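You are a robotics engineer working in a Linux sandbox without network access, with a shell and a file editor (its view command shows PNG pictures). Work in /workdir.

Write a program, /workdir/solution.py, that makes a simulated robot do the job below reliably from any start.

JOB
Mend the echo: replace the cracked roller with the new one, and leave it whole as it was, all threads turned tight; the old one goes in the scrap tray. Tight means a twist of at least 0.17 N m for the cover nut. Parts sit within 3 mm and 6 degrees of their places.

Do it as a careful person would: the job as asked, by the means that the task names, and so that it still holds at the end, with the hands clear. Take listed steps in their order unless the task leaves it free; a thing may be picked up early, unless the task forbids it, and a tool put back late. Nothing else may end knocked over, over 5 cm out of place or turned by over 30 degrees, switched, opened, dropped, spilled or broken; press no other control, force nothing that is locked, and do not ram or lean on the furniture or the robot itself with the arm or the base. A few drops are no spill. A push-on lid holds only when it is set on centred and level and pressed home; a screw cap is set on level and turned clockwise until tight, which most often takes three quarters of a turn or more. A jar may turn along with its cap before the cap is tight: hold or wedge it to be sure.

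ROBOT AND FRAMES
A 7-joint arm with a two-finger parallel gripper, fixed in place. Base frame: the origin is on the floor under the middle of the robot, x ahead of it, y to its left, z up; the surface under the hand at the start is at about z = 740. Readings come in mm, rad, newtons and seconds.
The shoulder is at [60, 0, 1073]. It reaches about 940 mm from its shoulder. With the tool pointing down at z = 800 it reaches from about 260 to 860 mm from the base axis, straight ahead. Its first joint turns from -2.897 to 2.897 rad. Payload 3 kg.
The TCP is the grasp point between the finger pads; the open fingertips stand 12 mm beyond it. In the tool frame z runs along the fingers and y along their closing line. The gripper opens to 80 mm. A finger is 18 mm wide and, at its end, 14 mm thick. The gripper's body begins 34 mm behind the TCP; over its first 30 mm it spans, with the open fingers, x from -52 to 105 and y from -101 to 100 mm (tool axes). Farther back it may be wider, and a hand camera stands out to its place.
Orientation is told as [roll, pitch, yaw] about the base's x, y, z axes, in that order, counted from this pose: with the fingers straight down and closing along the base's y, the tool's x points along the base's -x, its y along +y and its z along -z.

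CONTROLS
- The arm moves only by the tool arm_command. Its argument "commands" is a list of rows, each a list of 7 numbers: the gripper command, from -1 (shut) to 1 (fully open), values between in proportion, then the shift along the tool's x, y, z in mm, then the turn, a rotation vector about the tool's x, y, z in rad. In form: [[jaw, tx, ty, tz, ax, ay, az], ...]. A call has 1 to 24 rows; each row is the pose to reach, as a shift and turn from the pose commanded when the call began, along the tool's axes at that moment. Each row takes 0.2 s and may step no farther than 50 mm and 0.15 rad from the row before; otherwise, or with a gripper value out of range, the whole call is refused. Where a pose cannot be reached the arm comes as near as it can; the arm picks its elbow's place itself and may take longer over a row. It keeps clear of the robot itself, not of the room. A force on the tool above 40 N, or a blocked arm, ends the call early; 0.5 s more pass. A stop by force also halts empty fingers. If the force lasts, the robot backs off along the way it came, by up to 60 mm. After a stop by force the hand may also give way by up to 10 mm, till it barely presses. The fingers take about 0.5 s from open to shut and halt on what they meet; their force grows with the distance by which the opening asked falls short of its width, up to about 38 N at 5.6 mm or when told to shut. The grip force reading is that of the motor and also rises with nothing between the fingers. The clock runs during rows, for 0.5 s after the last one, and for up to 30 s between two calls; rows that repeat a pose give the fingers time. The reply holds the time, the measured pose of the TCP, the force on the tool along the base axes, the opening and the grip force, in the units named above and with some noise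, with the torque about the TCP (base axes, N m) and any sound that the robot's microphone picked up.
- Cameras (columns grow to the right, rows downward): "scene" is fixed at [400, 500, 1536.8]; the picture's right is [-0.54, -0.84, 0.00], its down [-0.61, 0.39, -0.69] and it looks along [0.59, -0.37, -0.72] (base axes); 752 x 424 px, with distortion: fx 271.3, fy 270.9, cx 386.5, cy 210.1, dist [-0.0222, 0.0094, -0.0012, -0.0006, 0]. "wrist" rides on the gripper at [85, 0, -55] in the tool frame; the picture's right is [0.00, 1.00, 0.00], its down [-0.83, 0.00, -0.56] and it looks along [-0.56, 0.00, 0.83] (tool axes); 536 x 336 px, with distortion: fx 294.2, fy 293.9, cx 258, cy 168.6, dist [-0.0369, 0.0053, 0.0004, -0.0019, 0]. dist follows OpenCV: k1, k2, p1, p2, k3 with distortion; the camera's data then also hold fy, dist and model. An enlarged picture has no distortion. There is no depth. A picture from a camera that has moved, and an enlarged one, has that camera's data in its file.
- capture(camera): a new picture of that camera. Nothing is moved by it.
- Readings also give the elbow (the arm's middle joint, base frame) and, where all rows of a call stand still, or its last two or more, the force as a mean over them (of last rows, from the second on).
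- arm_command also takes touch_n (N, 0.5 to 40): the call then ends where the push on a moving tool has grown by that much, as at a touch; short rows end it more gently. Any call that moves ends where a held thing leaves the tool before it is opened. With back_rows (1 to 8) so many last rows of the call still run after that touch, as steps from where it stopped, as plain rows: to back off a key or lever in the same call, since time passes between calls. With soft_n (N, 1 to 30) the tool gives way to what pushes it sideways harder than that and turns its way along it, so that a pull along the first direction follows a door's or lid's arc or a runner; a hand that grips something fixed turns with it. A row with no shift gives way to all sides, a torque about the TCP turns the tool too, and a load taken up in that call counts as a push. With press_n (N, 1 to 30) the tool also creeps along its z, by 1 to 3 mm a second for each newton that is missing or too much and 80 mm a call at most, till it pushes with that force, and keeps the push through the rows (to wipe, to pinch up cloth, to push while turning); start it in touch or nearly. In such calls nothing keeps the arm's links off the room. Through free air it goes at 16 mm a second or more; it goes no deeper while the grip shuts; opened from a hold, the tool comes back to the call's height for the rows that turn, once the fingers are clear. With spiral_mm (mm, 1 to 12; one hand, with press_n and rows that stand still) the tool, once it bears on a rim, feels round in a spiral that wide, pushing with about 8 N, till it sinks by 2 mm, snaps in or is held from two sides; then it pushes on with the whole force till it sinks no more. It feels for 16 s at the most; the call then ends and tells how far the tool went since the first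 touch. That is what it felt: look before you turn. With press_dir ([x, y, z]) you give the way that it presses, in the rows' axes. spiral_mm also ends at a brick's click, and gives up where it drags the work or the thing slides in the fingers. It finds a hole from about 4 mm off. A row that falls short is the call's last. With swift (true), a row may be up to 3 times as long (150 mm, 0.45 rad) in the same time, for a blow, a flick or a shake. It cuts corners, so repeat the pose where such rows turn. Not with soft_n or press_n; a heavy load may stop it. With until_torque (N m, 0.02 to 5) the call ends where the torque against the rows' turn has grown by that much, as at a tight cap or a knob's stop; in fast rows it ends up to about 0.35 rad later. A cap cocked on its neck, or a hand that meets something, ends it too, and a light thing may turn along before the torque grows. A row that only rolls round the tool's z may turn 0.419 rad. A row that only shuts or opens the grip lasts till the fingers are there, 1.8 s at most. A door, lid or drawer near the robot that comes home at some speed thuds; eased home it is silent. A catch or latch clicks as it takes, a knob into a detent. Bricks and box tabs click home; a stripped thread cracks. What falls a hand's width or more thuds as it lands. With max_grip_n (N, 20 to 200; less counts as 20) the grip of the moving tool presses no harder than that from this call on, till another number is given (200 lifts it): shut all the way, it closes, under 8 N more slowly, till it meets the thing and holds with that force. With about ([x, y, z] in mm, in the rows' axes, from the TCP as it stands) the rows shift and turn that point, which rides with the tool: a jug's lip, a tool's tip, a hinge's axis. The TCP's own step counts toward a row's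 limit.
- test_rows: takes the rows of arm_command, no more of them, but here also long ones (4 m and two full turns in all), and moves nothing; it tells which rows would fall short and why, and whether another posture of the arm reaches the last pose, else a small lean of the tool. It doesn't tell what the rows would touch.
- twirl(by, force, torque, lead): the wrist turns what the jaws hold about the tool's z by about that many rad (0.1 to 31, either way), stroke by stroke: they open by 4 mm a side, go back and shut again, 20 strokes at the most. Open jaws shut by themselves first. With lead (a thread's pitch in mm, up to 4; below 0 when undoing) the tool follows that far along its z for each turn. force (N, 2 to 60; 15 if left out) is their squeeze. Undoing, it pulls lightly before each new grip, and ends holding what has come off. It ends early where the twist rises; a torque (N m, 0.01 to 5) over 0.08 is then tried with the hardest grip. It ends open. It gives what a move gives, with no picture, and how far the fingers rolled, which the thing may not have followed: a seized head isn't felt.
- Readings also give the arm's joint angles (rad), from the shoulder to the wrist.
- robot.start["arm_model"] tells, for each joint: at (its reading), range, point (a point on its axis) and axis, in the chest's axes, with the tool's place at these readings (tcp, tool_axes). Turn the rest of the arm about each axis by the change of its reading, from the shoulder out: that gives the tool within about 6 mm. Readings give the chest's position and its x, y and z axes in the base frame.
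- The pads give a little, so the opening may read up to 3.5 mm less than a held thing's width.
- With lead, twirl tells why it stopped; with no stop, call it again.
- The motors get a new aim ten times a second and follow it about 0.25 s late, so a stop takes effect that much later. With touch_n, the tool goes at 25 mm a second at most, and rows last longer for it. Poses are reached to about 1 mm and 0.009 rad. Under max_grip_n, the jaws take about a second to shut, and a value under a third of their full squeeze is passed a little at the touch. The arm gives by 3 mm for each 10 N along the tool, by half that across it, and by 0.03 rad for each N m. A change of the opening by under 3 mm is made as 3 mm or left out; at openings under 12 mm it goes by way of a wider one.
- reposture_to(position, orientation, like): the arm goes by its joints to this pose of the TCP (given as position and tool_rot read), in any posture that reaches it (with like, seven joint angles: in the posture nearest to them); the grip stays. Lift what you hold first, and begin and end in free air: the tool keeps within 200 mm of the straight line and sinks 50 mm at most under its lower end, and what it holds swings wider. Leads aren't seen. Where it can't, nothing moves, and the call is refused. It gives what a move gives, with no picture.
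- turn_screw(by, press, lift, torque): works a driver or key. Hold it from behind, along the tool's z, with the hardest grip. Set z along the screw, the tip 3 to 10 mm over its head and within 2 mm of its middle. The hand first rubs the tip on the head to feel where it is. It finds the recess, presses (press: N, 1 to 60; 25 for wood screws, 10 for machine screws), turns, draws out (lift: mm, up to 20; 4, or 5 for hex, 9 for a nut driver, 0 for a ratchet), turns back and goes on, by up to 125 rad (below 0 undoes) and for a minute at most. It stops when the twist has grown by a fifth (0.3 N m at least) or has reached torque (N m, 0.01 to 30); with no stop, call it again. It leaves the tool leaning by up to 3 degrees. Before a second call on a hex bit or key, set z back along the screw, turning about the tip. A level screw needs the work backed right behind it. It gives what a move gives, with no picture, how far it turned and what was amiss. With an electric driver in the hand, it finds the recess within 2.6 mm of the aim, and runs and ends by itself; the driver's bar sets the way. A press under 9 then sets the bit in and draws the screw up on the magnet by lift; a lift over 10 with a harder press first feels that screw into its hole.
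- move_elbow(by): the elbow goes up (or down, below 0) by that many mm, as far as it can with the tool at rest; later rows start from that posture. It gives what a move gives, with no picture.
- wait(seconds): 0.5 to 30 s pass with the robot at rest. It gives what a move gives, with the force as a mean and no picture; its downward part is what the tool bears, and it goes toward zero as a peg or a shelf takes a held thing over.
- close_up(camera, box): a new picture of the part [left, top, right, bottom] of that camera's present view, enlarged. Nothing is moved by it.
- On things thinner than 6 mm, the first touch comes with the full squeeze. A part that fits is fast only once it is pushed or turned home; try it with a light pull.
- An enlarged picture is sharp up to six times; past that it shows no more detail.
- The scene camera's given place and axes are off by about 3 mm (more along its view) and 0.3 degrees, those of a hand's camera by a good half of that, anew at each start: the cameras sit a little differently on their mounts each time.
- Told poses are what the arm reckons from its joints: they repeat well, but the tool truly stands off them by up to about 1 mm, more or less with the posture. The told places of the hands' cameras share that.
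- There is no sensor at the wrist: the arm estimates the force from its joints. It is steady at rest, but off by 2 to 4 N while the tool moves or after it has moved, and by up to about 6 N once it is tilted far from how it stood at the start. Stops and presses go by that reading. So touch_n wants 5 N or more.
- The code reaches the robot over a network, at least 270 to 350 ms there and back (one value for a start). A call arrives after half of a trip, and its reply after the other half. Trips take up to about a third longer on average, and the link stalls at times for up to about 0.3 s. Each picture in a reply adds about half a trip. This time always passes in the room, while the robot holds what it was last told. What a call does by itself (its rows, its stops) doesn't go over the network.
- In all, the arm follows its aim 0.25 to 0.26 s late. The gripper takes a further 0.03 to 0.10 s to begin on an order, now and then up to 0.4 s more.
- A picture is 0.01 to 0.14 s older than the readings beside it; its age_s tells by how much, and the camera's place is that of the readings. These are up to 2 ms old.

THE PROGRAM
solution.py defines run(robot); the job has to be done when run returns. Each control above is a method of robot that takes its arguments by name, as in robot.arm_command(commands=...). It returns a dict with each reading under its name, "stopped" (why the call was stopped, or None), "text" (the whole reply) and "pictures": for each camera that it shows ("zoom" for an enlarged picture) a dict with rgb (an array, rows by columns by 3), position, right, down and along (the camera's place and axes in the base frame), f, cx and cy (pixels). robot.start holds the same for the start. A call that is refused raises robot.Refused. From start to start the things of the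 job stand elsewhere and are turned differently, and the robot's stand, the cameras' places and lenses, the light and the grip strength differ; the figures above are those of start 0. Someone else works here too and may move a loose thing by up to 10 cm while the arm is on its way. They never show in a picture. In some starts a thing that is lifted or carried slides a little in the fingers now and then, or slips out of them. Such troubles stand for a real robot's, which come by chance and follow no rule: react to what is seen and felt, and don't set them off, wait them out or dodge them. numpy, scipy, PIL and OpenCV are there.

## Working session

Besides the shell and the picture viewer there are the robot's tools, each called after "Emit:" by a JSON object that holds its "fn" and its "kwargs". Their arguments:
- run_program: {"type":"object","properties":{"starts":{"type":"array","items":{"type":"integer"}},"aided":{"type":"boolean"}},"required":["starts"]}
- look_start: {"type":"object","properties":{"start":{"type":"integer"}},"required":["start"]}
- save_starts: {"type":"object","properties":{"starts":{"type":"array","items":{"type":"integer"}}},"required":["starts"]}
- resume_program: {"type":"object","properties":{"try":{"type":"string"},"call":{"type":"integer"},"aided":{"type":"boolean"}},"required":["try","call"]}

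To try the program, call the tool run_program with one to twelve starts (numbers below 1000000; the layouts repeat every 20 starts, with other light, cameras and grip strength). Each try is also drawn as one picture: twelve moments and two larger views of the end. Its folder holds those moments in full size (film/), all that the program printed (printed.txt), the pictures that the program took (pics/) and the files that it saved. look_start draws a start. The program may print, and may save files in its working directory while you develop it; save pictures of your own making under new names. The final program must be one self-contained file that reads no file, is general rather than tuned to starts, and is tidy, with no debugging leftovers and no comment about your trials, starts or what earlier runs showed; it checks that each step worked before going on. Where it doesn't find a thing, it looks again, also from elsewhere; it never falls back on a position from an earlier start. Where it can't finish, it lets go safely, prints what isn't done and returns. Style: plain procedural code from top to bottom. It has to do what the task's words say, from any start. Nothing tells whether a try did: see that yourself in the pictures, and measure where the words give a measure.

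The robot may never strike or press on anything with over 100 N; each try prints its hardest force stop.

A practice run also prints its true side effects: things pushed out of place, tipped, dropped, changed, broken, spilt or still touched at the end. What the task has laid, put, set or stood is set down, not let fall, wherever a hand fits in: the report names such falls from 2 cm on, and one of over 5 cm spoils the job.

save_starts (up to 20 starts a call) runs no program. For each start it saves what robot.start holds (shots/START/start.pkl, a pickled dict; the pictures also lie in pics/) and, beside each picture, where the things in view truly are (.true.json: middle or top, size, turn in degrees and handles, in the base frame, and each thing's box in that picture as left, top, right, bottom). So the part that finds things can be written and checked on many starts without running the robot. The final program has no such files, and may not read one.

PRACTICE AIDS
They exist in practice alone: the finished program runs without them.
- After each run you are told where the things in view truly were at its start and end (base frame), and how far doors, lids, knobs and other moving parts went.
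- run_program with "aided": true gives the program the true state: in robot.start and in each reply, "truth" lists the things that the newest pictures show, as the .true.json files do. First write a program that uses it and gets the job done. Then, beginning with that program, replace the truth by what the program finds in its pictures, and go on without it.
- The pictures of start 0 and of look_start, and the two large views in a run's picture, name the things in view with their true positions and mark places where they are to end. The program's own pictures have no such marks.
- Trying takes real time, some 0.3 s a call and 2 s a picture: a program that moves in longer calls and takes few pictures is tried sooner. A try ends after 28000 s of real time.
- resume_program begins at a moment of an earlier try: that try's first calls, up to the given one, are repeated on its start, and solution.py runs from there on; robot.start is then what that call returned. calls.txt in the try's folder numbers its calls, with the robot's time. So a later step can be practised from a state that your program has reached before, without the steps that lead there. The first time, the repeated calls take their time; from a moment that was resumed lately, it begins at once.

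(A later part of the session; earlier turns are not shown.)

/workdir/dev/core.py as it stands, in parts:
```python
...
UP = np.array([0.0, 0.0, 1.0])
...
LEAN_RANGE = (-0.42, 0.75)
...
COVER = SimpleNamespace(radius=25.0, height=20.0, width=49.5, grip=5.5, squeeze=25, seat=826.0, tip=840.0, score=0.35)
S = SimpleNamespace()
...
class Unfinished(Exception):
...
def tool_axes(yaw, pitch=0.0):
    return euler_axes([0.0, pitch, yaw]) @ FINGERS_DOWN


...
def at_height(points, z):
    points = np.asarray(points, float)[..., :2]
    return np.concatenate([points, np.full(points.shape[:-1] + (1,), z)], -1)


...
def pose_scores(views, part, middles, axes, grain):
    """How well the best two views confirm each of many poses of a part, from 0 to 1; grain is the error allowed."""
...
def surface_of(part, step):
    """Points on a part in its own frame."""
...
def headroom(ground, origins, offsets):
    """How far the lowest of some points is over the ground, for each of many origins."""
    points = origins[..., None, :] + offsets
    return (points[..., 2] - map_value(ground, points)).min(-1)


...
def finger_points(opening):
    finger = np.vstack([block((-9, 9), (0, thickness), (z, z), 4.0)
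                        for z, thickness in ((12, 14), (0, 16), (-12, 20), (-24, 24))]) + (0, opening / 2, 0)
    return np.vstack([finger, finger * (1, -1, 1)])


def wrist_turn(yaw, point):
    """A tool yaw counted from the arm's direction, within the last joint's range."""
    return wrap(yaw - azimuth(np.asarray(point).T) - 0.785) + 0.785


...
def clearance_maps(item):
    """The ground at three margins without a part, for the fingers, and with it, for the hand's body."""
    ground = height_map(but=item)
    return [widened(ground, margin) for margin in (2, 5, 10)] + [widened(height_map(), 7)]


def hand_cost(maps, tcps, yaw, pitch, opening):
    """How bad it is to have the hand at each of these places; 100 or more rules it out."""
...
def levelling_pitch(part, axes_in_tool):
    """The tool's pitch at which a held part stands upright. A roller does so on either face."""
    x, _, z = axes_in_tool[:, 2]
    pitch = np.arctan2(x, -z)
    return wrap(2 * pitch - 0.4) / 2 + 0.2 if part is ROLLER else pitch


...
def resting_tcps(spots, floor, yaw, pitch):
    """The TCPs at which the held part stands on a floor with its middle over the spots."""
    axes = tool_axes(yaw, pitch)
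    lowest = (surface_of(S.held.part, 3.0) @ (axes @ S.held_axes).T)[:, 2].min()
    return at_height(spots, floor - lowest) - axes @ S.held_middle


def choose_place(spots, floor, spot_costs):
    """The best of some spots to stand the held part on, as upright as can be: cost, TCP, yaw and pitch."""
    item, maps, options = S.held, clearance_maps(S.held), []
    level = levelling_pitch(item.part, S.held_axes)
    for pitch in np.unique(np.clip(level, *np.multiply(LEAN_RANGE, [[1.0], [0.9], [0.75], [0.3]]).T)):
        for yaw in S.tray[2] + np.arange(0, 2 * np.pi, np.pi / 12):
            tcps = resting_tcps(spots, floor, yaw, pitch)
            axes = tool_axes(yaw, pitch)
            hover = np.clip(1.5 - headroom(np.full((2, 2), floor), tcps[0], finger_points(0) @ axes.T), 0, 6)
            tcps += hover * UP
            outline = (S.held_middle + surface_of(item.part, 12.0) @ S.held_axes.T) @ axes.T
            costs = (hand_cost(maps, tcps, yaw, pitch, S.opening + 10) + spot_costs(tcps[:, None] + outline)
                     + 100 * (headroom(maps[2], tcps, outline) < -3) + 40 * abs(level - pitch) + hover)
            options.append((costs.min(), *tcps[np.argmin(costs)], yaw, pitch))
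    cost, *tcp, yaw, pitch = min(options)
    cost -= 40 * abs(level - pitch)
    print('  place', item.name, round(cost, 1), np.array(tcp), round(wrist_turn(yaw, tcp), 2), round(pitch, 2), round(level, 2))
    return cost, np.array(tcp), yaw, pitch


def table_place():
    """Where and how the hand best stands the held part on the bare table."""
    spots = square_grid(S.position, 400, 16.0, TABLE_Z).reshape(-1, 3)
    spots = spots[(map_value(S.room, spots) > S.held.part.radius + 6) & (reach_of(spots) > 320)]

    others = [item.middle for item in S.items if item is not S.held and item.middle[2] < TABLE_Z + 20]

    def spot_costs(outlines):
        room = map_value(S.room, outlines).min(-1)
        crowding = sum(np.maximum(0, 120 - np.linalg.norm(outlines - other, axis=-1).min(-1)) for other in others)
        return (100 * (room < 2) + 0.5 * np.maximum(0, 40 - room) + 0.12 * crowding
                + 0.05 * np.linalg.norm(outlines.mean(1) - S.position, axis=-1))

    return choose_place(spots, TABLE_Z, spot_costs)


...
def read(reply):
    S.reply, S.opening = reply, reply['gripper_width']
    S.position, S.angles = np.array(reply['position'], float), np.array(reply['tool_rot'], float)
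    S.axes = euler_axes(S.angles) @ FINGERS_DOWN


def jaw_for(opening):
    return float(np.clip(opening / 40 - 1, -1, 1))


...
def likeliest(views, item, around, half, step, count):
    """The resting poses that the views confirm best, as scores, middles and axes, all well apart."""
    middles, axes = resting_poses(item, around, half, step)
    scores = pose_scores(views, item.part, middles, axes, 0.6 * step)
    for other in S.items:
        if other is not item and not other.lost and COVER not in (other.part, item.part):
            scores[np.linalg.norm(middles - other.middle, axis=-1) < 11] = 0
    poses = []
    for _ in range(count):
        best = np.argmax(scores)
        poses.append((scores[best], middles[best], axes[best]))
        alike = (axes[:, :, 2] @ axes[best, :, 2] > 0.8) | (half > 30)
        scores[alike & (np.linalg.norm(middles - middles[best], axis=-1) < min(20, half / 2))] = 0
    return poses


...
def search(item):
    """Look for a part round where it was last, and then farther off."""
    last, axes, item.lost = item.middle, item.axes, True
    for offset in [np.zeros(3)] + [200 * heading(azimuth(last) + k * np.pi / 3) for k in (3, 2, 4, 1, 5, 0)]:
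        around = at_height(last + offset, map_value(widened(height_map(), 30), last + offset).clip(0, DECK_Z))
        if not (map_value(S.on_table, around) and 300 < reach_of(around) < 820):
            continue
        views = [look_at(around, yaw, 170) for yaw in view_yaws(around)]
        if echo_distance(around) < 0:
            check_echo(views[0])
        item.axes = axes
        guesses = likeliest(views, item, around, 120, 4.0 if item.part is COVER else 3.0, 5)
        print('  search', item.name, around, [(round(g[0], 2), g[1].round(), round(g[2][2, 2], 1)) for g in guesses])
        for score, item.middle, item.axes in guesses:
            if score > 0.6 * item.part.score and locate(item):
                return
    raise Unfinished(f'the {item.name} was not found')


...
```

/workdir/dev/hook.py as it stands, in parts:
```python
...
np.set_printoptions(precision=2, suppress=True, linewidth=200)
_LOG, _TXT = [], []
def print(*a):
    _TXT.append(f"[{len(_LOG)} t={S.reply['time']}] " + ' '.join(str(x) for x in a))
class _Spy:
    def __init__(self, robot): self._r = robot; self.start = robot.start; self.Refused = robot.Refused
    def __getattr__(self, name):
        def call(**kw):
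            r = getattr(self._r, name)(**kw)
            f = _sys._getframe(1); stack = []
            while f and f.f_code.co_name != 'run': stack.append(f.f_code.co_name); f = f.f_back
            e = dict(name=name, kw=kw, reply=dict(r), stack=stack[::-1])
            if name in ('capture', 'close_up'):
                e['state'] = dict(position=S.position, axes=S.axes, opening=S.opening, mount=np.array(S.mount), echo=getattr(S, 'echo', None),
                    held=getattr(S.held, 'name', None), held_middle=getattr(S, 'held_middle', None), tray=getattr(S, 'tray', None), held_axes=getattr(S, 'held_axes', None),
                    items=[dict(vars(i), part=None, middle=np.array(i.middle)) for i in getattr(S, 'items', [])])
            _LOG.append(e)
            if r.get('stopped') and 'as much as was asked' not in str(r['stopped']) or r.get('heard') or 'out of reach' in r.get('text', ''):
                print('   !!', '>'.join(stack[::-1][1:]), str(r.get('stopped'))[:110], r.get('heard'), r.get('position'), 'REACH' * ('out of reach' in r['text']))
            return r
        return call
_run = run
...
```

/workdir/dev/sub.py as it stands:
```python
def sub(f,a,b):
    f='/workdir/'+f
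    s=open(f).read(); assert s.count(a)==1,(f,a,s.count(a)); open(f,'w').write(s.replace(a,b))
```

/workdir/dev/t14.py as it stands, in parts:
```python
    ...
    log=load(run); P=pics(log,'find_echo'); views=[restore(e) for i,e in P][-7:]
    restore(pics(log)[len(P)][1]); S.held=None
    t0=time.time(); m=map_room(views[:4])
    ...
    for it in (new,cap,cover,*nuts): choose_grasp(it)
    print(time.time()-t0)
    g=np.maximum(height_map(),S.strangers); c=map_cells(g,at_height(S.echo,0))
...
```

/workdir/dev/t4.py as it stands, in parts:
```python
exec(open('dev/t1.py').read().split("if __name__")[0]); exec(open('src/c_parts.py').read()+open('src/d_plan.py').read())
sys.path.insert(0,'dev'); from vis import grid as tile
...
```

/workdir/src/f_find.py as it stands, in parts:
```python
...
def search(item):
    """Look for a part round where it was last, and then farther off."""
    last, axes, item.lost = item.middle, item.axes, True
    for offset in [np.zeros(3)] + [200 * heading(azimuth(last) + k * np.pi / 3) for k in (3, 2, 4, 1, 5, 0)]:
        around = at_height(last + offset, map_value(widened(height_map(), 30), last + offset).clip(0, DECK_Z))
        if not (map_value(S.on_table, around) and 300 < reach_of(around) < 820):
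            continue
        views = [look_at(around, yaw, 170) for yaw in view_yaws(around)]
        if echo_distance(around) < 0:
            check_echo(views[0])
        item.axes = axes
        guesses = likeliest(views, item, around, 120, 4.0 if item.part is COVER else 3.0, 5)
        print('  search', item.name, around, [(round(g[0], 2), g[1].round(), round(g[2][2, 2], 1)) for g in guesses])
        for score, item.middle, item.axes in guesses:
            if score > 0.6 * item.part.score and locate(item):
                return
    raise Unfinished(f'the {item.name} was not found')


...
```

```bash
cd /workdir; sed -i 's/\[(round(g\[0\], 2), g\[1\].round(), round(g\[2\]\[2, 2\], 1)) for g in guesses\]/*[f"| {g[0]:.2f} {g[1].round()} {g[2][2, 2]:.1f}" for g in guesses]/' src/f_find.py; grep -A9 -B2 "Trying again: the cover" runs/019_start51/log.txt | grep -v "  echo" | sed 's/np.float64//g; s/array//g' | cut -c1-230; grep -h "  held" runs/019_*/log.txt | awk '{$1="";$2="";$3="";print}' | sort | cut -c1-120 | awk '{print}' | sed 's/\[[^]]*\] along/along/' | awk '{k=$1$2; a[k]=a[k] " (" $3 " " $5 " " $7 $8 $9 ")"} END{for(k in a) print k, a[k]}'; grep -c spiral runs/019_*/log.txt; grep -h "spiral" runs/019_*/log.txt | wc -l; grep -h "  worn" runs/019_*/log.txt | awk '{print $NF}' | sort -n | uniq -c | tr '\n' ' '
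```

```text
[62 t=142.2]   carry cover nut [874 874 874 874 874 874 874 870 870 863 863 863 863 863 845]
[63 t=142.2]    !! bring>set_aside>set_down>carry>follow>send stopped in row 11: the held thing left the tool; the commanded pose is now the measured one None [449.2, 278.4, 865.5] 
[63 t=145.1] Trying again: the cover nut slipped out of the fingers
[76 t=169.1]   search cover nut [449.23 279.15 802.  ] [((0.73), ([437., 279., 844.]), (1.0)), ((0.57), ([566., 303., 754.]), (0.7)), ((0.54), ([377., 399., 763.]), (0.7)), ((0.53), ([554., 246., 816.]), (0.7)), ((0.52), ([536., 2
[80 t=196.8]   locate cover nut [0.71 0.71 0.43 0.38 0.65 0.65] [436.75 278.44 843.5 ] [-0.48 -0.71  0.  ] tilt 0
[80 t=196.8]   grasp cover nut 0.5 8.5 0.07 0.0 23.0
[82 t=204.9]   aim cover nut 0.72 [0.42 0.18 0.  ]
[87 t=213.3]   carry cover nut [867 867 863 863]
[90 t=220.6]   set down cover nut [ 0.58 -0.02 -0.25]
[96 t=229.4]   locate cover nut [0.74 0.7  0.42 0.39 0.63 0.63] [478.09 280.77 809.55] [0.16 0.27 0.  ] tilt 0
[100 t=240.5]   locate cover nut [0.82 0.77 0.41 0.38 0.72 0.72] [549.91 145.1  843.5 ] [ 0.22 -0.33  0.  ] tilt 0
--
[416 t=937.7]   aim cover nut 0.67 [-0.01  0.03  0.  ]
[421 t=945.1]    !! bring>grasp>rise>move>follow>send stopped in row 3: the held thing left the tool; the commanded pose is now the measured one None [548.6, 214.6, 833.4] 
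[421 t=946.5] Trying again: the cover nut slipped out of the fingers
[434 t=970.1]   search cover nut [548.74 214.81 802.  ] [((0.69), ([645., 158., 754.]), (0.7)), ((0.66), ([627., 137., 757.]), (0.7)), ((0.64), ([549., 215., 810.]), (1.0)), ((0.62), ([615., 206., 816.]), (0.7)), ((0.6), ([660., 1
[438 t=995.8]   locate cover nut [0.35 0.35 0.32 0.33 0.44 0.38] [649.34 159.5  754.53] [4.61 1.69 0.31] tilt 98
[443 t=1010.0]   locate cover nut [0.34 0.39 0.35 0.35 0.42 0.44] [642.27 153.03 751.16] [15.54 16.22 -5.5 ] tilt 97
[447 t=1023.2]   locate cover nut [0.66 0.66 0.44 0.47 0.61 0.61] [548.98 215.26 809.5 ] [0.24 0.45 0.  ] tilt 0
[447 t=1023.2]   grasp cover nut 9.3 8.5 0.42 0.0 23.0
[450 t=1032.2]   aim cover nut 0.69 [ 0.26 -0.32  0.  ]
[455 t=1040.8]   carry cover nut [845 863 863 863 863 863 874 874 874 874 874 874]
newroller  (0.86 -0.3 [-0.38-0.52]) (0.86 -0.0 [-0.26-0.36]) (0.87 -0.5 [0.050.07]) (0.87 0.0 [-0.26-0.34]) (0.88 -0.3 [-0.08-0.1]) (0.88 -0.4 [0.120.16])
rollercap  (0.65 -0.8 [-0.27-0.36]) (0.69 -1.2 [-0.4-0.51]) (0.7 -1.4 [-0.31-0.41]) (0.71 -0.5 [-0.42-0.56]) (0.72 -0.7 [-0.23-0.3]) (0.74 -1.0 [-0.38-0.5])
covernut  (0.73 -1.0 [0.070.09]) (0.73 -2.0 [-0.02-0.02]) (0.74 -1.8 [0.220.3]) (0.75 -0.2 [0.360.49]) (0.75 0.3 [0.010.01]) (0.75 0.5 [-0.26-0.35]) (0.76 -0.7 [0.110.15]) (0.76 -0.5 [0.320.43]) (0.76 0.1 [-0.09-0.12]) (0.77 -0.6 [-0.07-0.09]) (0.77 -0.2 [-0.47-0.6]) (0.78 -1.0 [-0.53-0.67])
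headcover  (0.32 0.4 [0.871.22]) (0.32 0.3 [0.030.05]) (0.32 1.6 [-0.49-0.66]) (0.33 1.6 [1.11.58]) (0.34 0.1 [0.510.7]) (0.34 0.7 [0.460.66])
runs/019_start23/log.txt:2
runs/019_start44/log.txt:2
runs/019_start46/log.txt:1
runs/019_start47/log.txt:1
runs/019_start49/log.txt:1
runs/019_start50/log.txt:0
runs/019_start51/log.txt:1
8
      1 0.08       2 0.09       1 0.12       1 0.14       1 0.15       1 0.16       5 0.17      19 0.18       2 0.19       1 0.34       1 0.42       1 0.47       3 0.51       1 0.53       1 0.54       2 0.56       2 0.57       3 0.58       1 0.6       1 0.61       3 0.62 
```

```bash
cd /workdir; python3 - <<'E'
exec(open('dev/sub.py').read())
s=open('src/d_plan.py').read()
i=s.index('def choose_place(')
s=s[:i]+'''def choose_place(spots, floor, spot_costs):
    """The best of some spots to stand the held part on, as upright as can be: cost, TCP, yaw and pitch."""
    item, maps, options = S.held, clearance_maps(S.held), []
    level, yaws = levelling_pitch(item.part, S.held_axes), S.tray[2] + np.arange(0, 2 * np.pi, np.pi / 12)
    grips = at_height(spots, floor + item.part.height / 2 + item.part.grip)
    taking = np.array([hand_cost(maps, grips, yaw, 0.0, item.part.width + 10) for yaw in yaws]) * (not item.worn)
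    if item.part is not COVER:
        taking[:] = taking.min(0)
    for pitch in np.unique(np.clip(level, *np.multiply(LEAN_RANGE, [[1.0], [0.9], [0.75], [0.3]]).T)):
        for yaw, taking_costs in zip(yaws, taking):
            axes, tcps = tool_axes(yaw, pitch), resting_tcps(spots, floor, yaw, pitch)
            hover = np.clip(1.5 + floor - tcps[0, 2] - (finger_points(0) @ axes[2]).min(), 0, 6)
            tcps += hover * UP
            outline = (S.held_middle + surface_of(item.part, 12.0) @ S.held_axes.T) @ axes.T
            costs = (np.maximum(hand_cost(maps, tcps, yaw, pitch, S.opening + 10), taking_costs)
                     + spot_costs(tcps[:, None] + outline) + 100 * (headroom(maps[2], tcps, outline) < -3) + hover)
            options.append((costs.min() + 40 * abs(level - pitch), costs.min(), *tcps[np.argmin(costs)], yaw, pitch))
    _, cost, *tcp, yaw, pitch = min(options)
    print('  place', item.name, round(cost, 1), np.array(tcp), round(wrist_turn(yaw, tcp), 2), round(pitch, 2), round(level, 2))
    return cost, np.array(tcp), yaw, pitch


'''+s[s.index('def table_place('):]
open('src/d_plan.py','w').write(s)
sub('src/f_find.py','''    scores = pose_scores(views, item.part, middles, axes, 0.6 * step)
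''','''    scores = pose_scores(views, item.part, middles, axes, 0.6 * step)
    scores *= 1 - 0.002 * np.minimum(np.linalg.norm((middles - item.middle)[:, :2], axis=-1), 120)
''')
sub('src/f_find.py','''        item.axes = axes
        guesses''','''        item.middle, item.axes = last, axes
        guesses''')
sub('dev/hook.py','''            r = getattr(self._r, name)(**kw)
            f = _sys._getframe(1); stack = []
            while f and f.f_code.co_name != 'run': stack.append(f.f_code.co_name); f = f.f_back
''','''            f = _sys._getframe(1); stack = []
            while f and f.f_code.co_name != 'run': stack.append(f.f_code.co_name); f = f.f_back
            if name == 'arm_command' and 'carry' in stack and len(kw['commands']) > 3 and _RNG.random() < _DROP:
                rows = kw['commands']; k = int(_RNG.integers(0, len(rows) - 1)); j = jaw_for(S.opening + 9)
                kw = dict(kw, commands=rows[:k] + [[j] + q[1:] for q in rows[k:k + 2]] + [[j] + rows[k + 1][1:]] * 2 + [[-1] + rows[k + 1][1:]] * 6)
                kw['commands'] = kw['commands'][:24]
                print('   INJECT', S.held.name, k, len(rows))
                r = self._r.arm_command(**kw)
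                if r['gripper_width'] > S.held_width - 4: r = self._r.arm_command(commands=[[-1, 0, 0, 0, 0, 0, 0]])
            else:
                r = getattr(self._r, name)(**kw)
''')
sub('dev/hook.py','''_LOG, _TXT = [], []
''','''_LOG, _TXT = [], []
_DROP = 0.0
_RNG = np.random.default_rng()
''')
E
cat > dev/build.sh <<'E'
#!/bin/sh
cd /workdir; cat src/[a-z]_*.py > dev/core.py
if [ "$1" = final ]; then cp dev/core.py solution.py; else cat dev/core.py dev/hook.py | sed "s/^_DROP = .*/_DROP = ${1:-0.0}/" > solution.py; fi
python3 -c "import ast;ast.parse(open('/workdir/solution.py').read())"; wc -l solution.py
E
dev/build.sh 0.5; grep -n "^_DROP" solution.py; python3 dev/t14.py 017_start42 017_start50 | grep -E "place|new|^[0-9]"
```

```text
1375 solution.py
1338:_DROP = 0.5
Traceback (most recent call last):
  File "/workdir/dev/t14.py", line 7, in <module>
    nuts = [new_item('cover nut', NUT, stud, spot) for stud, spot in zip(STUDS, NUT_SPOTS)]
            ~~~~~~~~^^^^^^^^^^^^^^^^^^^^^^^^^^^^^^
  File "<string>", line 533, in new_item
  File "<string>", line 527, in seated_axes
AttributeError: 'types.SimpleNamespace' object has no attribute 'cover_side'
```

```bash
cd /workdir; sed -i 's/S.held=None$/S.held=None; S.cover_side=min((0.0, np.pi), key=lambda side: abs(wrist_turn(S.echo[2] + side, S.echo) - 0.6))/' dev/t14.py; sed -i 's/^    print(time.time()-t0)/    tcp,yaw,pitch,w=choose_grasp(new); S.position,S.axes,S.opening=tcp,tool_axes(yaw,pitch),30.4; note_hold(new,w); table_place(); S.held=None\n    print(time.time()-t0)/' dev/t14.py; python3 dev/t14.py 017_start42 017_start50 | grep -E "place|new|^[0-9]"
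```

```text
  place head cover 19.5 [574.99 -83.28 755.5 ] -0.63 0.0 0.0
  place cracked roller 7.9 [807.05  26.5  758.6 ] 2.58 0.0 0.0
  grasp new roller 47.8 12.1 0.45 -0.32 30.4
  grasp new roller 47.8 12.1 0.45 -0.32 30.4
  place new roller 5.7 [456.45  34.61 759.1 ] 0.96 -0.32 -0.32
9.320049285888672
  place head cover 22.3 [600.76 -89.76 755.5 ] 2.52 0.0 0.0
  place cracked roller 1.6 [803.16  29.38 758.6 ] -0.04 0.0 0.0
  grasp new roller 32.6 9.1 1.81 0.6 30.4
  grasp new roller 32.6 9.1 1.81 0.6 30.4
  place new roller 9.2 [505.94 453.57 756.49] 0.52 0.6 0.6
9.984692335128784
```

```bash
cd /workdir; python3 - <<'E'
exec(open('dev/sub.py').read())
sub('src/d_plan.py','''            options.append((costs.min() + 40''','''            costs += 3 * abs(wrist_turn(yaw, tcps) - wrist_turn(S.angles[2], S.position))
            options.append((costs.min() + 40''')
E
sed -i 's/note_hold(/S.angles=np.array([0,0,yaw]); note_hold(/' dev/t14.py; dev/build.sh 0.5;  python3 dev/t14.py 017_start50 | grep -E "place|new|^[0-9]"
```

```text
1376 solution.py
  place head cover 30.6 [664.76 -89.76 755.5 ] 0.41 0.0 0.0
  place cracked roller 4.6 [803.16  29.38 758.6 ] -0.04 0.0 0.0
  grasp new roller 32.6 9.1 1.81 0.6 30.4
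  grasp new roller 32.6 9.1 1.81 0.6 30.4
  place new roller 10.1 [521.94 437.57 756.49] 1.86 0.6 0.6
10.183562278747559
```

Emit:
{"fn": "run_program", "kwargs": {"starts": [40,41,42,45,48,50,52,37], "aided": true}}

```text
start 40: the program ran to its end; ended at 789 s after 340 calls; force stops 4, the hardest at 40 N; side effects: none; picture: runs/020_start40/film.png
truly, at the start (base frame, mm): tape echo middle [600.0, 324.0, 794.0], turned -20.0 degrees; new roller middle [575.0, 16.0, 747.0], turned 74.0 degrees; head cover middle [593.0, 305.0, 826.0], turned -20.0 degrees; cover nut middle [501.0, 338.0, 844.0], turned -20.0 degrees; cover nut middle [685.0, 272.0, 844.0], turned -20.0 degrees; scrap tray top [728.0, 113.0, 744.0], turned -87.0 degrees; caddy middle [293.0, 434.0, 766.0], turned -45.0 degrees; head cleaner bottle middle [269.0, 643.0, 780.0], turned -45.0 degrees; duster middle [127.0, 630.0, 756.0], its own corners [[36.0, 703.0, 742.0], [56.0, 598.0, 741.0], [134.0, 506.0, 741.0], [180.0, 674.0, 741.0]], 29% lying open; swab tube middle [187.0, 732.0, 780.0], turned -45.0 degrees
truly, at the end (base frame, mm): tape echo middle [599.0, 323.0, 794.0], turned -19.0 degrees; new roller middle [575.0, 16.0, 747.0], turned 74.0 degrees; head cover middle [593.0, 304.0, 826.0], turned -20.0 degrees; cover nut middle [554.0, 390.0, 815.0], turned 20.0 degrees; cover nut middle [666.0, 315.0, 814.0], turned 161.0 degrees; scrap tray top [728.0, 113.0, 744.0], turned -87.0 degrees; caddy middle [293.0, 434.0, 766.0], turned -45.0 degrees; echo leaflet middle [855.0, 437.0, 873.0], turned -43.0 degrees; caddy leaflet middle [526.0, 766.0, 873.0], turned -45.0 degrees; scrap tray middle [728.0, 113.0, 753.0], turned -87.0 degrees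; head cleaner bottle middle [269.0, 643.0, 780.0], turned -45.0 degrees
[337 t=784.4] Not done: the cover nut could not be put in its place

start 41: the program ran to its end; ended at 760 s after 353 calls; force stops 0; side effects: none; picture: runs/020_start41/film.png
truly, at the start (base frame, mm): tape echo middle [631.0, 260.0, 794.0], turned -34.0 degrees; new roller middle [574.0, 113.0, 747.0], turned -79.0 degrees; head cover middle [620.0, 244.0, 826.0], turned -34.0 degrees; cover nut middle [539.0, 299.0, 844.0], turned -34.0 degrees; cover nut middle [701.0, 189.0, 844.0], turned -34.0 degrees; scrap tray top [799.0, 99.0, 744.0], turned -45.0 degrees; caddy middle [293.0, 434.0, 766.0], turned -45.0 degrees; head cleaner bottle middle [269.0, 643.0, 780.0], turned -45.0 degrees
truly, at the end (base frame, mm): tape echo middle [630.0, 260.0, 794.0], turned -34.0 degrees; new roller middle [574.0, 113.0, 747.0], turned -79.0 degrees; head cover middle [410.0, 180.0, 750.0], turned -60.0 degrees; roller cap middle [651.0, 258.0, 808.0], turned 18.0 degrees; cover nut middle [610.0, 312.0, 809.0], turned -111.0 degrees; cover nut middle [692.0, 259.0, 809.0], turned 72.0 degrees; cracked roller middle [649.0, 223.0, 811.0], turned -32.0 degrees; scrap tray top [799.0, 99.0, 744.0], turned -45.0 degrees; echo leaflet middle [874.0, 389.0, 873.0], turned -41.0 degrees; scrap tray middle [799.0, 99.0, 753.0], turned -45.0 degrees
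[350 t=755.9] Not done: the roller cap could not be put in its place

start 42: the program ran to its end; ended at 1477 s after 577 calls; force stops 0; side effects: te nut1 on the floor; picture: runs/020_start42/film.png
truly, at the start (base frame, mm): tape echo middle [621.0, 154.0, 794.0], turned -44.0 degrees; new roller middle [504.0, 99.0, 747.0], turned -32.0 degrees; head cover middle [607.0, 140.0, 826.0], turned -44.0 degrees; cover nut middle [537.0, 209.0, 844.0], turned -44.0 degrees; cover nut middle [677.0, 72.0, 844.0], turned -44.0 degrees; scrap tray top [799.0, 28.0, 744.0], turned -45.0 degrees; caddy middle [293.0, 363.0, 766.0], turned -45.0 degrees
truly, at the end (base frame, mm): tape echo middle [620.0, 154.0, 794.0], turned -44.0 degrees; new roller middle [504.0, 99.0, 747.0], turned -32.0 degrees; head cover middle [607.0, 141.0, 826.0], turned -44.0 degrees; cover nut middle [611.0, 210.0, 809.0], turned 60.0 degrees; scrap tray top [799.0, 28.0, 744.0], turned -45.0 degrees; echo leaflet middle [870.0, 339.0, 873.0], turned -38.0 degrees; scrap tray middle [799.0, 28.0, 753.0], turned -45.0 degrees; caddy middle [293.0, 363.0, 766.0], turned -45.0 degrees
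[574 t=1472.5] Not done: the cover nut could not be put in its place

start 45: the program ran to its end; ended at 1293 s after 522 calls; force stops 2, the hardest at 40 N; side effects: none; picture: runs/020_start45/film.png
truly, at the start (base frame, mm): tape echo middle [616.0, 295.0, 794.0], turned -45.0 degrees; new roller middle [509.0, 153.0, 747.0], turned 70.0 degrees; head cover middle [602.0, 282.0, 826.0], turned -45.0 degrees; cover nut middle [533.0, 351.0, 844.0], turned -45.0 degrees; cover nut middle [671.0, 212.0, 844.0], turned -45.0 degrees; scrap tray top [834.0, 134.0, 744.0], turned -45.0 degrees
truly, at the end (base frame, mm): tape echo middle [615.0, 295.0, 794.0], turned -45.0 degrees; new roller middle [626.0, 255.0, 811.0], turned 69.0 degrees; head cover middle [662.0, 94.0, 750.0], turned -21.0 degrees; roller cap middle [626.0, 255.0, 825.0], turned -54.0 degrees; cover nut middle [606.0, 350.0, 809.0], turned -149.0 degrees; cover nut middle [675.0, 282.0, 809.0], turned -120.0 degrees; cracked roller middle [834.0, 134.0, 751.0], turned -60.0 degrees; scrap tray top [835.0, 134.0, 744.0], turned -45.0 degrees; scrap tray middle [835.0, 134.0, 753.0], turned -45.0 degrees; echo leaflet middle [870.0, 391.0, 873.0], turned -48.0 degrees
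[519 t=1288.3] Not done: the head cover could not be put in its place

start 48: the program ran to its end; ended at 2491 s after 926 calls; force stops 0; side effects: te worn was dropped, not set down; picture: runs/020_start48/film.png
truly, at the start (base frame, mm): tape echo middle [661.0, 388.0, 794.0], turned -67.0 degrees; new roller middle [471.0, 246.0, 747.0], turned 109.0 degrees; head cover middle [643.0, 380.0, 826.0], turned -67.0 degrees; cover nut middle [604.0, 470.0, 844.0], turned -67.0 degrees; cover nut middle [682.0, 291.0, 844.0], turned -67.0 degrees; cracked roller middle [657.0, 347.0, 811.0], turned -67.0 degrees; scrap tray top [785.0, 184.0, 744.0], turned 16.0 degrees; scrap tray middle [785.0, 184.0, 753.0], turned 16.0 degrees
truly, at the end (base frame, mm): tape echo middle [661.0, 388.0, 794.0], turned -67.0 degrees; head cover middle [643.0, 381.0, 826.0], turned -67.0 degrees; cover nut middle [620.0, 479.0, 814.0], turned -147.0 degrees; cover nut middle [534.0, 160.0, 747.0], turned -20.0 degrees; cracked roller middle [771.0, 210.0, 751.0], turned 11.0 degrees; scrap tray top [785.0, 184.0, 744.0], turned 16.0 degrees; scrap tray middle [785.0, 184.0, 753.0], turned 16.0 degrees
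[923 t=2487.3] Not done: the cover nut could not be put in its place

start 50: the program ran to its end; ended at 1176 s after 531 calls; force stops 0; side effects: none; picture: runs/020_start50/film.png
truly, at the start (base frame, mm): tape echo middle [545.0, 135.0, 794.0], turned -24.0 degrees; new roller middle [442.0, 293.0, 747.0], turned -52.0 degrees; head cover middle [537.0, 117.0, 826.0], turned -24.0 degrees; cover nut middle [447.0, 157.0, 844.0], turned -24.0 degrees; cover nut middle [626.0, 78.0, 844.0], turned -24.0 degrees; scrap tray top [799.0, 28.0, 744.0], turned -45.0 degrees
truly, at the end (base frame, mm): tape echo middle [544.0, 135.0, 794.0], turned -24.0 degrees; new roller middle [569.0, 103.0, 811.0], turned 35.0 degrees; head cover middle [649.0, -90.0, 750.0], turned 0.0 degrees; roller cap middle [565.0, 129.0, 808.0], turned 71.0 degrees; cover nut middle [516.0, 184.0, 809.0], turned 90.0 degrees; cover nut middle [605.0, 144.0, 809.0], turned -68.0 degrees; cracked roller middle [800.0, 31.0, 751.0], turned -90.0 degrees; scrap tray top [800.0, 28.0, 744.0], turned -45.0 degrees; echo leaflet middle [819.0, 289.0, 873.0], turned -42.0 degrees; scrap tray middle [800.0, 28.0, 753.0], turned -45.0 degrees; caddy middle [293.0, 363.0, 766.0], turned -45.0 degrees
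[528 t=1171.1] Not done: the roller cap could not be put in its place

start 52: the program ran to its end; ended at 929 s after 397 calls; force stops 0; side effects: none; picture: runs/020_start52/film.png
truly, at the start (base frame, mm): tape echo middle [590.0, 407.0, 794.0], turned -44.0 degrees; new roller middle [388.0, 383.0, 747.0], turned 180.0 degrees; head cover middle [576.0, 393.0, 826.0], turned -44.0 degrees; cover nut middle [506.0, 461.0, 844.0], turned -44.0 degrees; cover nut middle [647.0, 325.0, 844.0], turned -44.0 degrees; scrap tray top [764.0, 276.0, 744.0], turned -45.0 degrees; caddy middle [257.0, 611.0, 766.0], turned -45.0 degrees
truly, at the end (base frame, mm): tape echo middle [590.0, 407.0, 794.0], turned -44.0 degrees; new roller middle [388.0, 383.0, 747.0], turned 180.0 degrees; head cover middle [490.0, 282.0, 750.0], turned -51.0 degrees; roller cap middle [587.0, 431.0, 811.0], turned 9.0 degrees; cover nut middle [576.0, 469.0, 812.0], turned -92.0 degrees; cover nut middle [650.0, 396.0, 809.0], turned 44.0 degrees; cracked roller middle [602.0, 368.0, 811.0], turned -44.0 degrees; scrap tray top [764.0, 276.0, 744.0], turned -45.0 degrees; echo leaflet middle [793.0, 575.0, 873.0], turned -49.0 degrees; scrap tray middle [764.0, 276.0, 753.0], turned -45.0 degrees; caddy middle [257.0, 611.0, 766.0], turned -45.0 degrees
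[394 t=924.8] Not done: the roller cap could not be put in its place

start 37: the program ran to its end; ended at 47 s after 28 calls; force stops 0; side effects: none; picture: runs/020_start37/film.png
truly, at the start (base frame, mm): tape echo middle [178.0, 459.0, 794.0], turned 46.0 degrees; new roller middle [-28.0, 510.0, 747.0], turned -169.0 degrees; head cover middle [192.0, 446.0, 826.0], turned 46.0 degrees; cover nut middle [124.0, 375.0, 844.0], turned 46.0 degrees; cover nut middle [260.0, 516.0, 844.0], turned 46.0 degrees; scrap tray top [395.0, 585.0, 744.0], turned 0.0 degrees; scrap tray middle [395.0, 585.0, 753.0], turned 0.0 degrees
truly, at the end (base frame, mm): tape echo middle [178.0, 459.0, 794.0], turned 46.0 degrees; new roller middle [-28.0, 510.0, 747.0], turned -169.0 degrees; head cover middle [192.0, 446.0, 826.0], turned 46.0 degrees; cover nut middle [124.0, 375.0, 844.0], turned 46.0 degrees; cover nut middle [260.0, 516.0, 844.0], turned 46.0 degrees; scrap tray top [395.0, 585.0, 744.0], turned 0.0 degrees
[28 t=45.6]    !! move>follow>send None None [-303.4, 178.0, 1068.4] REACH
```

```bash
cd /workdir; cat runs/020_start37/log.txt | cut -c1-200; cat > dev/lg.sh <<'E'
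#!/bin/sh
# lg.sh RUN from count
grep -vE "  echo|  worn|  tray|  over|  stop |stroke>send stopped in row .: the torque" runs/$1/log.txt | sed 's/stopped in row [0-9]*: //; s/the force on the tool changed by as much as was asked.*None/TOUCH/; s/; the commanded pose is now the measured one//; s/>follow>send//; s/^\[\([0-9]*\) t=[0-9.]*\] */\1 /; s/  */ /g' | awk -v a=$2 '$1>=a' | head -$3 | cut -c1-${4:-170}
E
chmod +x dev/lg.sh; dev/lg.sh 020_start40 55 50
```

```text
[20 t=32.4]    !! find_echo>survey>travel>move>follow>send None None [-304.9, 178.1, 1071.4] REACH
[22 t=38.2]    !! find_echo>survey>travel>move>follow>send None None [-303.3, 177.8, 1071.3] REACH
[24 t=39.6]    !! find_echo>survey>travel>move>follow>send None None [-303.3, 177.8, 1071.3] REACH
[25 t=41.0] Not done: the echo was not found
[28 t=45.6]    !! move>follow>send None None [-303.4, 178.0, 1068.4] REACH
58 carry cover nut [874 874 874 874 874 870 870 863 863 863 845]
58 INJECT cover nut 8 12
59 Trying again: the cover nut slipped out of the fingers
72 search cover nut [552.95 364.63 802. ] | 0.53 [547. 389. 816.] 0.7 | 0.43 [490. 341. 849.] 0.7 | 0.42 [640. 485. 754.] 0.7 | 0.41 [667. 377. 816.] 0.7 | 0.41 [496. 359
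76 locate cover nut [0.27 0.48 0.42 0.39 0.46 0.38] [553.77 390.93 815.63] [6.82 2.3 0. ] tilt 47
80 locate cover nut [0.28 0.41 0.34 0.37 0.4 0.39] [492.06 336.73 847.65] [ 2.11 -3.9 -1.28] tilt 90
84 locate cover nut [0.38 0.37 0.37 0.38 0.48 0.51] [660.48 477.68 756.81] [20.53 -6.96 3.18] tilt 60
88 locate cover nut [0.83 0.78 0.41 0.4 0.74 0.74] [685.19 272.72 843.5 ] [0.05 0.33 0. ] tilt 0
90 aim cover nut 0.79 [ 0.21 -0.29 0. ]
128 carry cover nut [874 874 874 874 874 863 863 863 863 845]
128 INJECT cover nut 2 11
129 Trying again: the cover nut slipped out of the fingers
142 search cover nut [679.14 287.53 802. ] | 0.68 [685. 273. 847.] 1.0 | 0.43 [694. 168. 754.] 0.7 | 0.41 [691. 291. 832.] 0.0 | 0.41 [619. 261. 814.] 0.0 | 0.40 [751. 16
146 locate cover nut [0.7 0.7 0.48 0.47 0.72 0.72] [685.04 272.43 848.56] [-0.23 -0.23 1.4 ] tilt 1
148 aim cover nut 0.8 [0.28 0.22 0. ]
157 carry cover nut [875 875 875 875 864 864 864 864 864 859]
157 INJECT cover nut 8 11
158 Trying again: the cover nut slipped out of the fingers
171 search cover nut [661.52 330.96 802. ] | 0.46 [551. 391. 816.] 0.7 | 0.45 [641. 310. 848.] 0.0 | 0.42 [680. 316. 816.] 0.7 | 0.42 [659. 319. 814.] 0.0 | 0.40 [671. 37
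175 locate cover nut [0.45 0.53 0.36 0.35 0.46 0.46] [553.99 390.83 815.63] [ 3.47 -0.13 0. ] tilt 47
175 grasp cover nut 143.6 3.0 0.58 0.0 23.0
178 aim cover nut 0.55 [-0.42 -0.01 0. ]
181 Trying again: the fingers met something on their way down
187 locate cover nut [0.57 0.52 0.35 0.3 0.47 0.46] [553.92 390.69 815.63] [ 0.35 -0.13 0. ] tilt 47
187 grasp cover nut 143.6 3.0 0.6 0.0 23.0
190 aim cover nut 0.56 [-0.32 0.06 0. ]
193 Trying again: the fingers met something on their way down
199 locate cover nut [0.55 0.5 0.37 0.34 0.44 0.44] [554.04 390.8 815.63] [0.44 0.05 0. ] tilt 47
199 grasp cover nut 143.6 3.0 0.6 0.0 23.0
202 aim cover nut 0.54 [-0.59 0.05 0. ]
205 Trying again: the fingers met something on their way down
211 locate cover nut [0.58 0.53 0.36 0.32 0.47 0.47] [553.87 390.92 815.63] [0.42 0.06 0. ] tilt 47
211 grasp cover nut 143.6 3.0 0.61 0.0 23.0
214 aim cover nut 0.56 [-0.36 0.02 0. ]
217 Trying again: the fingers met something on their way down
223 locate cover nut [0.57 0.52 0.37 0.31 0.45 0.45] [553.85 390.79 815.63] [ 0.35 -0.14 0. ] tilt 47
223 grasp cover nut 143.6 3.0 0.59 0.0 23.0
226 aim cover nut 0.56 [-0.49 0.07 0. ]
229 Trying again: the fingers met something on their way down
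235 locate cover nut [0.58 0.53 0.35 0.36 0.46 0.46] [553.84 390.92 815.63] [0.48 0.07 0. ] tilt 47
235 grasp cover nut 143.6 3.0 0.59 0.0 23.0
238 aim cover nut 0.61 [-0.85 0.2 0. ]
241 Trying again: the fingers met something on their way down
247 locate cover nut [0.54 0.5 0.37 0.36 0.44 0.44] [553.74 390.57 815.63] [ 0.75 -0.56 0. ] tilt 47
247 grasp cover nut 143.6 3.0 0.6 0.0 23.0
250 aim cover nut 0.58 [-0.48 0.11 0. ]
253 Trying again: the fingers met something on their way down
259 locate cover nut [0.55 0.5 0.34 0.32 0.45 0.45] [553.61 390.46 815.63] [ 0.35 -0.21 0. ] tilt 47
259 grasp cover nut 143.6 3.0 0.6 0.0 23.0
262 aim cover nut 0.62 [-0.15 0.13 0. ]
```

```bash
cd /workdir; for s in 41 42 45; do echo "=== $s"; dev/lg.sh 020_start$s 50 400 150 | grep -vE "carry|aim|set down|TOUCH|touch|held " | awk '{k=$2" "$3" "$4} {c[k]++} {print}' | awk 'NR<=46' | sed 's/\[0\.[^]]*\] //' ; done
```

```text
=== 41
67 locate cover nut [610.02 312.64 809.55] [-0.64 -0.56 0. ] tilt 0
71 locate cover nut [700.45 189.08 843.5 ] [-0.1 0.06 0. ] tilt 0
124 locate cover nut [691.72 258.96 809.53] [-0.29 -0.25 0. ] tilt 0
129 locate head cover [618.87 243.85 826. ] [-0.67 -0.33 0. ] tilt 0
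129 grasp head cover 2.6 5.5 2.13 0.0 49.5
136 place head cover 21.8 [410.25 179.99 756. ] 1.62 0.0 0.0
145 locate head cover [410.31 179.77 750. ] [ 0.15 -0.66 0. ] tilt 0
149 locate roller cap [648.69 223.56 825. ] [-0.61 -0.36 0. ] tilt 0
149 grasp roller cap 1.1 9.0 -0.31 0.0 17.0
158 !! bring>grasp>rise>move None pop [649.3, 223.1, 849.5] 
158 INJECT roller cap 3 10
159 Trying again: the roller cap slipped out of the fingers
172 search roller cap [649.96 246.01 802. ] | 0.74 [650. 258. 808.] -1.0 | 0.50 [641. 228. 824.] 1.0 | 0.48 [599. 270. 811.] 0.0 | 0.47 [617. 177. 811
176 locate roller cap [650.56 258.1 809.69] [0.59 0.08 1.69] tilt 2
176 grasp roller cap 117.5 9.0 -0.75 0.0 17.0
182 Trying again: the fingers met something on their way down
188 locate roller cap [650.45 258.13 809.69] [-0.2 -0.12 0. ] tilt 2
188 grasp roller cap 117.5 9.0 -0.75 0.0 17.0
194 Trying again: the fingers met something on their way down
200 locate roller cap [650.61 258.1 809.69] [-0.24 0.27 0. ] tilt 2
200 grasp roller cap 117.5 9.0 -0.75 0.0 17.0
206 Trying again: the fingers met something on their way down
212 locate roller cap [650.57 258.04 809.69] [-0.09 0.22 0. ] tilt 2
212 grasp roller cap 117.5 9.0 -0.75 0.0 17.0
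218 Trying again: the fingers met something on their way down
224 locate roller cap [650.62 257.91 809.69] [ 0.09 -0. 0. ] tilt 2
224 grasp roller cap 117.5 9.0 -0.75 0.0 17.0
230 Trying again: the fingers met something on their way down
236 locate roller cap [650.73 257.98 809.69] [0.16 0.01 0. ] tilt 2
236 grasp roller cap 117.5 9.0 -0.75 0.0 17.0
242 Trying again: the fingers met something on their way down
248 locate roller cap [650.82 257.91 809.69] [ 0.14 -0.1 0. ] tilt 2
248 grasp roller cap 117.5 9.0 -0.75 0.0 17.0
254 Trying again: the fingers met something on their way down
260 locate roller cap [650.67 257.83 809.69] [-0.04 0.14 0. ] tilt 2
260 grasp roller cap 117.5 9.0 -0.75 0.0 17.0
266 Trying again: the fingers met something on their way down
272 locate roller cap [650.8 257.85 809.69] [ 0.25 -0.03 0. ] tilt 2
272 grasp roller cap 117.5 9.0 -0.75 0.0 17.0
278 Trying again: the fingers met something on their way down
284 locate roller cap [650.79 257.9 809.69] [0.13 0.05 0. ] tilt 2
284 grasp roller cap 117.5 9.0 -0.75 0.0 17.0
290 Trying again: the fingers met something on their way down
296 locate roller cap [650.72 257.78 809.69] [-0.3 0.11 0. ] tilt 2
296 grasp roller cap 117.5 9.0 -0.75 0.0 17.0
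302 Trying again: the fingers met something on their way down
=== 42
58 INJECT cover nut 1 14
59 Trying again: the cover nut slipped out of the fingers
72 search cover nut [542.67 208.49 802. ] | 0.68 [537. 209. 847.] 1.0 | 0.45 [501. 157. 810.] 1.0 | 0.42 [567. 184. 850.] 0.7 | 0.40 [582. 169. 850.] 
76 locate cover nut [536.58 209.51 848.75] [-0.5 0.09 1.58] tilt 1
100 locate cover nut [610.45 210.96 809.66] [0.37 0.68 0. ] tilt 1
104 locate cover nut [676.88 72.48 843.5 ] [-0.27 0.18 0. ] tilt 0
148 INJECT cover nut 5 12
149 Trying again: the cover nut slipped out of the fingers
162 search cover nut [678. 108.25 802. ] | 0.58 [720. 99. 816.] 0.7 | 0.53 [747. 51. 754.] 0.7 | 0.51 [771. 78. 754.] 0.7 | 0.46 [693. 93. 816.] 0.7 |
166 locate cover nut [715.95 115.91 821.62] [-4.05 16.66 5.98] tilt 90
170 locate cover nut [750.73 50.55 751.65] [ 3.73 -0.7 -1.98] tilt 90
174 locate cover nut [770.79 75.27 753.49] [-0.21 -2.97 -0.15] tilt 54
179 locate cover nut [703.82 81.1 815.63] [ 10.82 -12.14 0. ] tilt 47
183 locate cover nut [723.4 125.39 812.05] [-11.61 11.14 -3.58] tilt 102
193 search cover nut [481. 73.74 754. ] | 0.39 [493. 104. 762.] -1.0 | 0.38 [511. 92. 762.] -1.0 | 0.38 [589. 80. 812.] 0.7 | 0.35 [544. 119. 809.] 0.
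197 locate cover nut [497.89 100.58 761.35] [ 4.89 -3.16 -0.15] tilt 144
201 locate cover nut [500.65 95.72 758.31] [-10.35 3.98 -3.19] tilt 160
205 locate cover nut [590.93 68.56 796.65] [ 1.93 -11.18 -15.57] tilt 90
209 locate cover nut [561.62 101.92 804.22] [ 17.62 -16.82 -4.4 ] tilt 118
213 locate cover nut [484.01 144.99 748.08] [-8.99 14.25 -3.57] tilt 65
222 search cover nut [549.62 261.6 802. ] | 0.36 [652. 322. 754.] 0.7 | 0.36 [499. 169. 810.] 1.0 | 0.36 [634. 370. 752.] 0.0 | 0.35 [670. 196. 816.] 
226 locate cover nut [654.87 327.3 758.41] [3.25 5.7 4.77] tilt 55
230 locate cover nut [500.47 155.42 800.64] [ 1.85 -13.18 -8.86] tilt 63
234 locate cover nut [632.69 364.89 755.85] [-0.93 -4.71 4.2 ] tilt 98
238 locate cover nut [684.75 196.11 813.67] [15.13 0.51 -1.96] tilt 107
242 locate cover nut [640.61 337.95 758.75] [6.99 4.35 5.12] tilt 56
252 search cover nut [609.38 -79.61 740. ] | 0.40 [627. 37. 809.] 0.7 | 0.39 [723. 13. 754.] 0.7 | 0.37 [672. 40. 812.] 0.7 | 0.35 [618. 10. 754.] 0.7
256 locate cover nut [619.49 40.73 796.65] [ -7.89 3.34 -12.16] tilt 90
260 locate cover nut [728.3 17.05 752.31] [ 4.91 3.66 -1.32] tilt 82
264 locate cover nut [674.41 55.29 847.71] [ 2.03 14.91 35.75] tilt 97
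268 locate cover nut [630.2 16.52 747.4 ] [11.81 6.14 -6.24] tilt 117
272 locate cover nut [737.68 15.63 751.65] [ 8.29 -18.76 -1.98] tilt 90
282 search cover nut [746.62 296.11 740. ] | 0.48 [699. 200. 812.] 0.7 | 0.43 [714. 185. 812.] 0.7 | 0.38 [729. 353. 752.] 0.0 | 0.38 [723. 197. 754.]
288 locate cover nut [687.32 197.48 814.7 ] [-11.3 -2.63 2.48] tilt 108
288 grasp cover nut 86.3 7.5 0.52 0.6 23.0
291 Trying again: the cover nut is not where it was
297 locate cover nut [684.86 197.33 812.21] [-2.46 -0.15 -2.5 ] tilt 100
308 search cover nut [687.32 197.48 802. ] | 0.45 [717. 125. 816.] 0.7 | 0.44 [780. 77. 754.] 0.7 | 0.40 [693. 197. 814.] 0.0 | 0.39 [753. 287. 754.] 
312 locate cover nut [731.19 109.63 815.63] [ 13.87 -15.85 0. ] tilt 47
316 locate cover nut [779.17 77.94 749.71] [-1.15 0.46 -3.92] tilt 95
320 locate cover nut [685.95 196.75 811.31] [-7.37 -0.73 -2.34] tilt 98
324 locate cover nut [756.92 292.58 758.67] [3.6 5.09 5.04] tilt 55
328 locate cover nut [704.39 177.05 810.41] [-3.93 -5.43 -3.24] tilt 118
339 search cover nut [496.55 137.43 802. ] | 0.39 [599. 233. 816.] 0.7 | 0.39 [500. 107. 768.] 0.7 | 0.38 [584. 77. 797.] 0.0 | 0.36 [575. 89. 814.] 0
343 locate cover nut [591.71 217.42 823.01] [ -6.84 -16. 7.38] tilt 106
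347 locate cover nut [501.17 96.69 757.66] [ 1.62 -10.74 -9.97] tilt 161
=== 45
62 INJECT cover nut 1 16
63 Trying again: the cover nut slipped out of the fingers
76 search cover nut [537.88 350.37 802. ] | 0.71 [532. 350. 847.] 1.0 | 0.51 [640. 368. 816.] 0.7 | 0.49 [622. 377. 828.] 0.7 | 0.49 [658. 356. 816.] 
80 locate cover nut [532.13 350.33 848.69] [0.1 0.01 1.52] tilt 1
100 locate cover nut [605.43 349.87 809.64] [-0.23 -0.22 0. ] tilt 1
104 locate cover nut [670.43 211.44 843.5 ] [-0.09 0.05 0. ] tilt 0
153 locate cover nut [675.45 281.52 809.56] [ 0.04 -0.13 0. ] tilt 0
158 locate head cover [600.74 280.61 826. ] [-0.94 -0.52 0. ] tilt 0
158 grasp head cover 2.2 5.5 1.87 0.0 49.5
165 place head cover 25.4 [664.85 73.05 755.8 ] 0.93 -0.0 -0.0
165 INJECT head cover 3 18
166 Trying again: the head cover slipped out of the fingers
179 search head cover [605.33 266.43 802. ] | 0.82 [601. 280. 826.] 1.0 | 0.35 [713. 210. 814.] 0.8 | 0.34 [581. 298. 820.] 1.0 | 0.34 [621. 262. 828.
183 locate head cover [600.99 280.23 826. ] [-0.33 -0.22 0. ] tilt 0
183 grasp head cover 2.2 5.5 1.87 0.0 49.5
190 place head cover 25.4 [680.3 42.28 755.6 ] 1.24 0.01 0.01
199 locate head cover [679.4 40.79 750. ] [-0.87 -1.34 0. ] tilt 0
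203 locate roller cap [626.1 254.94 825. ] [-0.86 -0.58 0. ] tilt 0
203 grasp roller cap 0.1 9.0 0.35 0.0 17.0
212 !! bring>grasp>rise>move None pop [626.5, 254.9, 848.6] 
221 locate roller cap [641.18 314.25 808.04] [ 0.36 -0.17 0. ] tilt 0
225 locate cracked roller [626.29 254.83 811. ] [-0.67 -0.68 0. ] tilt 0
228 grasp cracked roller 8.9 7.6 0.36 0.0 30.4
237 place cracked roller 8.2 [832.21 133.66 758.8 ] 0.35 0.0 0.0
246 locate cracked roller [833.99 133.36 751. ] [ 0.24 -0.61 0. ] tilt 0
253 locate new roller [1. 0.95 0.3 0.3 0.88 0.88] [508.89 152.3 747. ] [-0.58 1.1 0. ] tilt 0
253 grasp new roller 0.1 7.6 0.45 0.0 30.4
274 locate new roller [626.06 254.79 811. ] [ 0.03 -0.22 0. ] tilt 0
278 locate roller cap [640.9 314.41 808.04] [-0.28 0.17 0. ] tilt 0
278 grasp roller cap 10.0 9.0 0.41 0.0 17.0
294 spiral [ 0.1 0.3 -0.38]
300 locate roller cap [626.36 254.77 825. ] [ 0.39 -0.21 0. ] tilt 0
304 locate head cover [679.57 40.66 750. ] [ 0.16 -0.13 0. ] tilt 0
304 grasp head cover 1.3 5.5 1.25 0.0 49.5
312 INJECT head cover 10 20
313 Trying again: the head cover slipped out of the fingers
326 search head cover [639.96 160.25 802. ] | 0.42 [648. 100. 750.] 1.0 | 0.37 [672. 88. 750.] 1.0 | 0.31 [652. 120. 778.] 1.0 | 0.29 [640. 140. 810.]
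330 locate head cover [644.07 100.18 750. ] [-3.89 -0.07 0. ] tilt 0
330 grasp head cover 156.4 5.5 2.6 0.0 49.5
337 Trying again: the fingers met something on their way down
343 locate head cover [644.54 100.38 750. ] [-1.47 -0.02 0. ] tilt 0
343 grasp head cover 156.4 5.5 2.6 0.0 49.5
350 Trying again: the fingers met something on their way down
356 locate head cover [644.56 99.93 750. ] [-1.73 -0.2 0. ] tilt 0
356 grasp head cover 156.4 5.5 2.61 0.0 49.5
363 Trying again: the fingers met something on their way down
```

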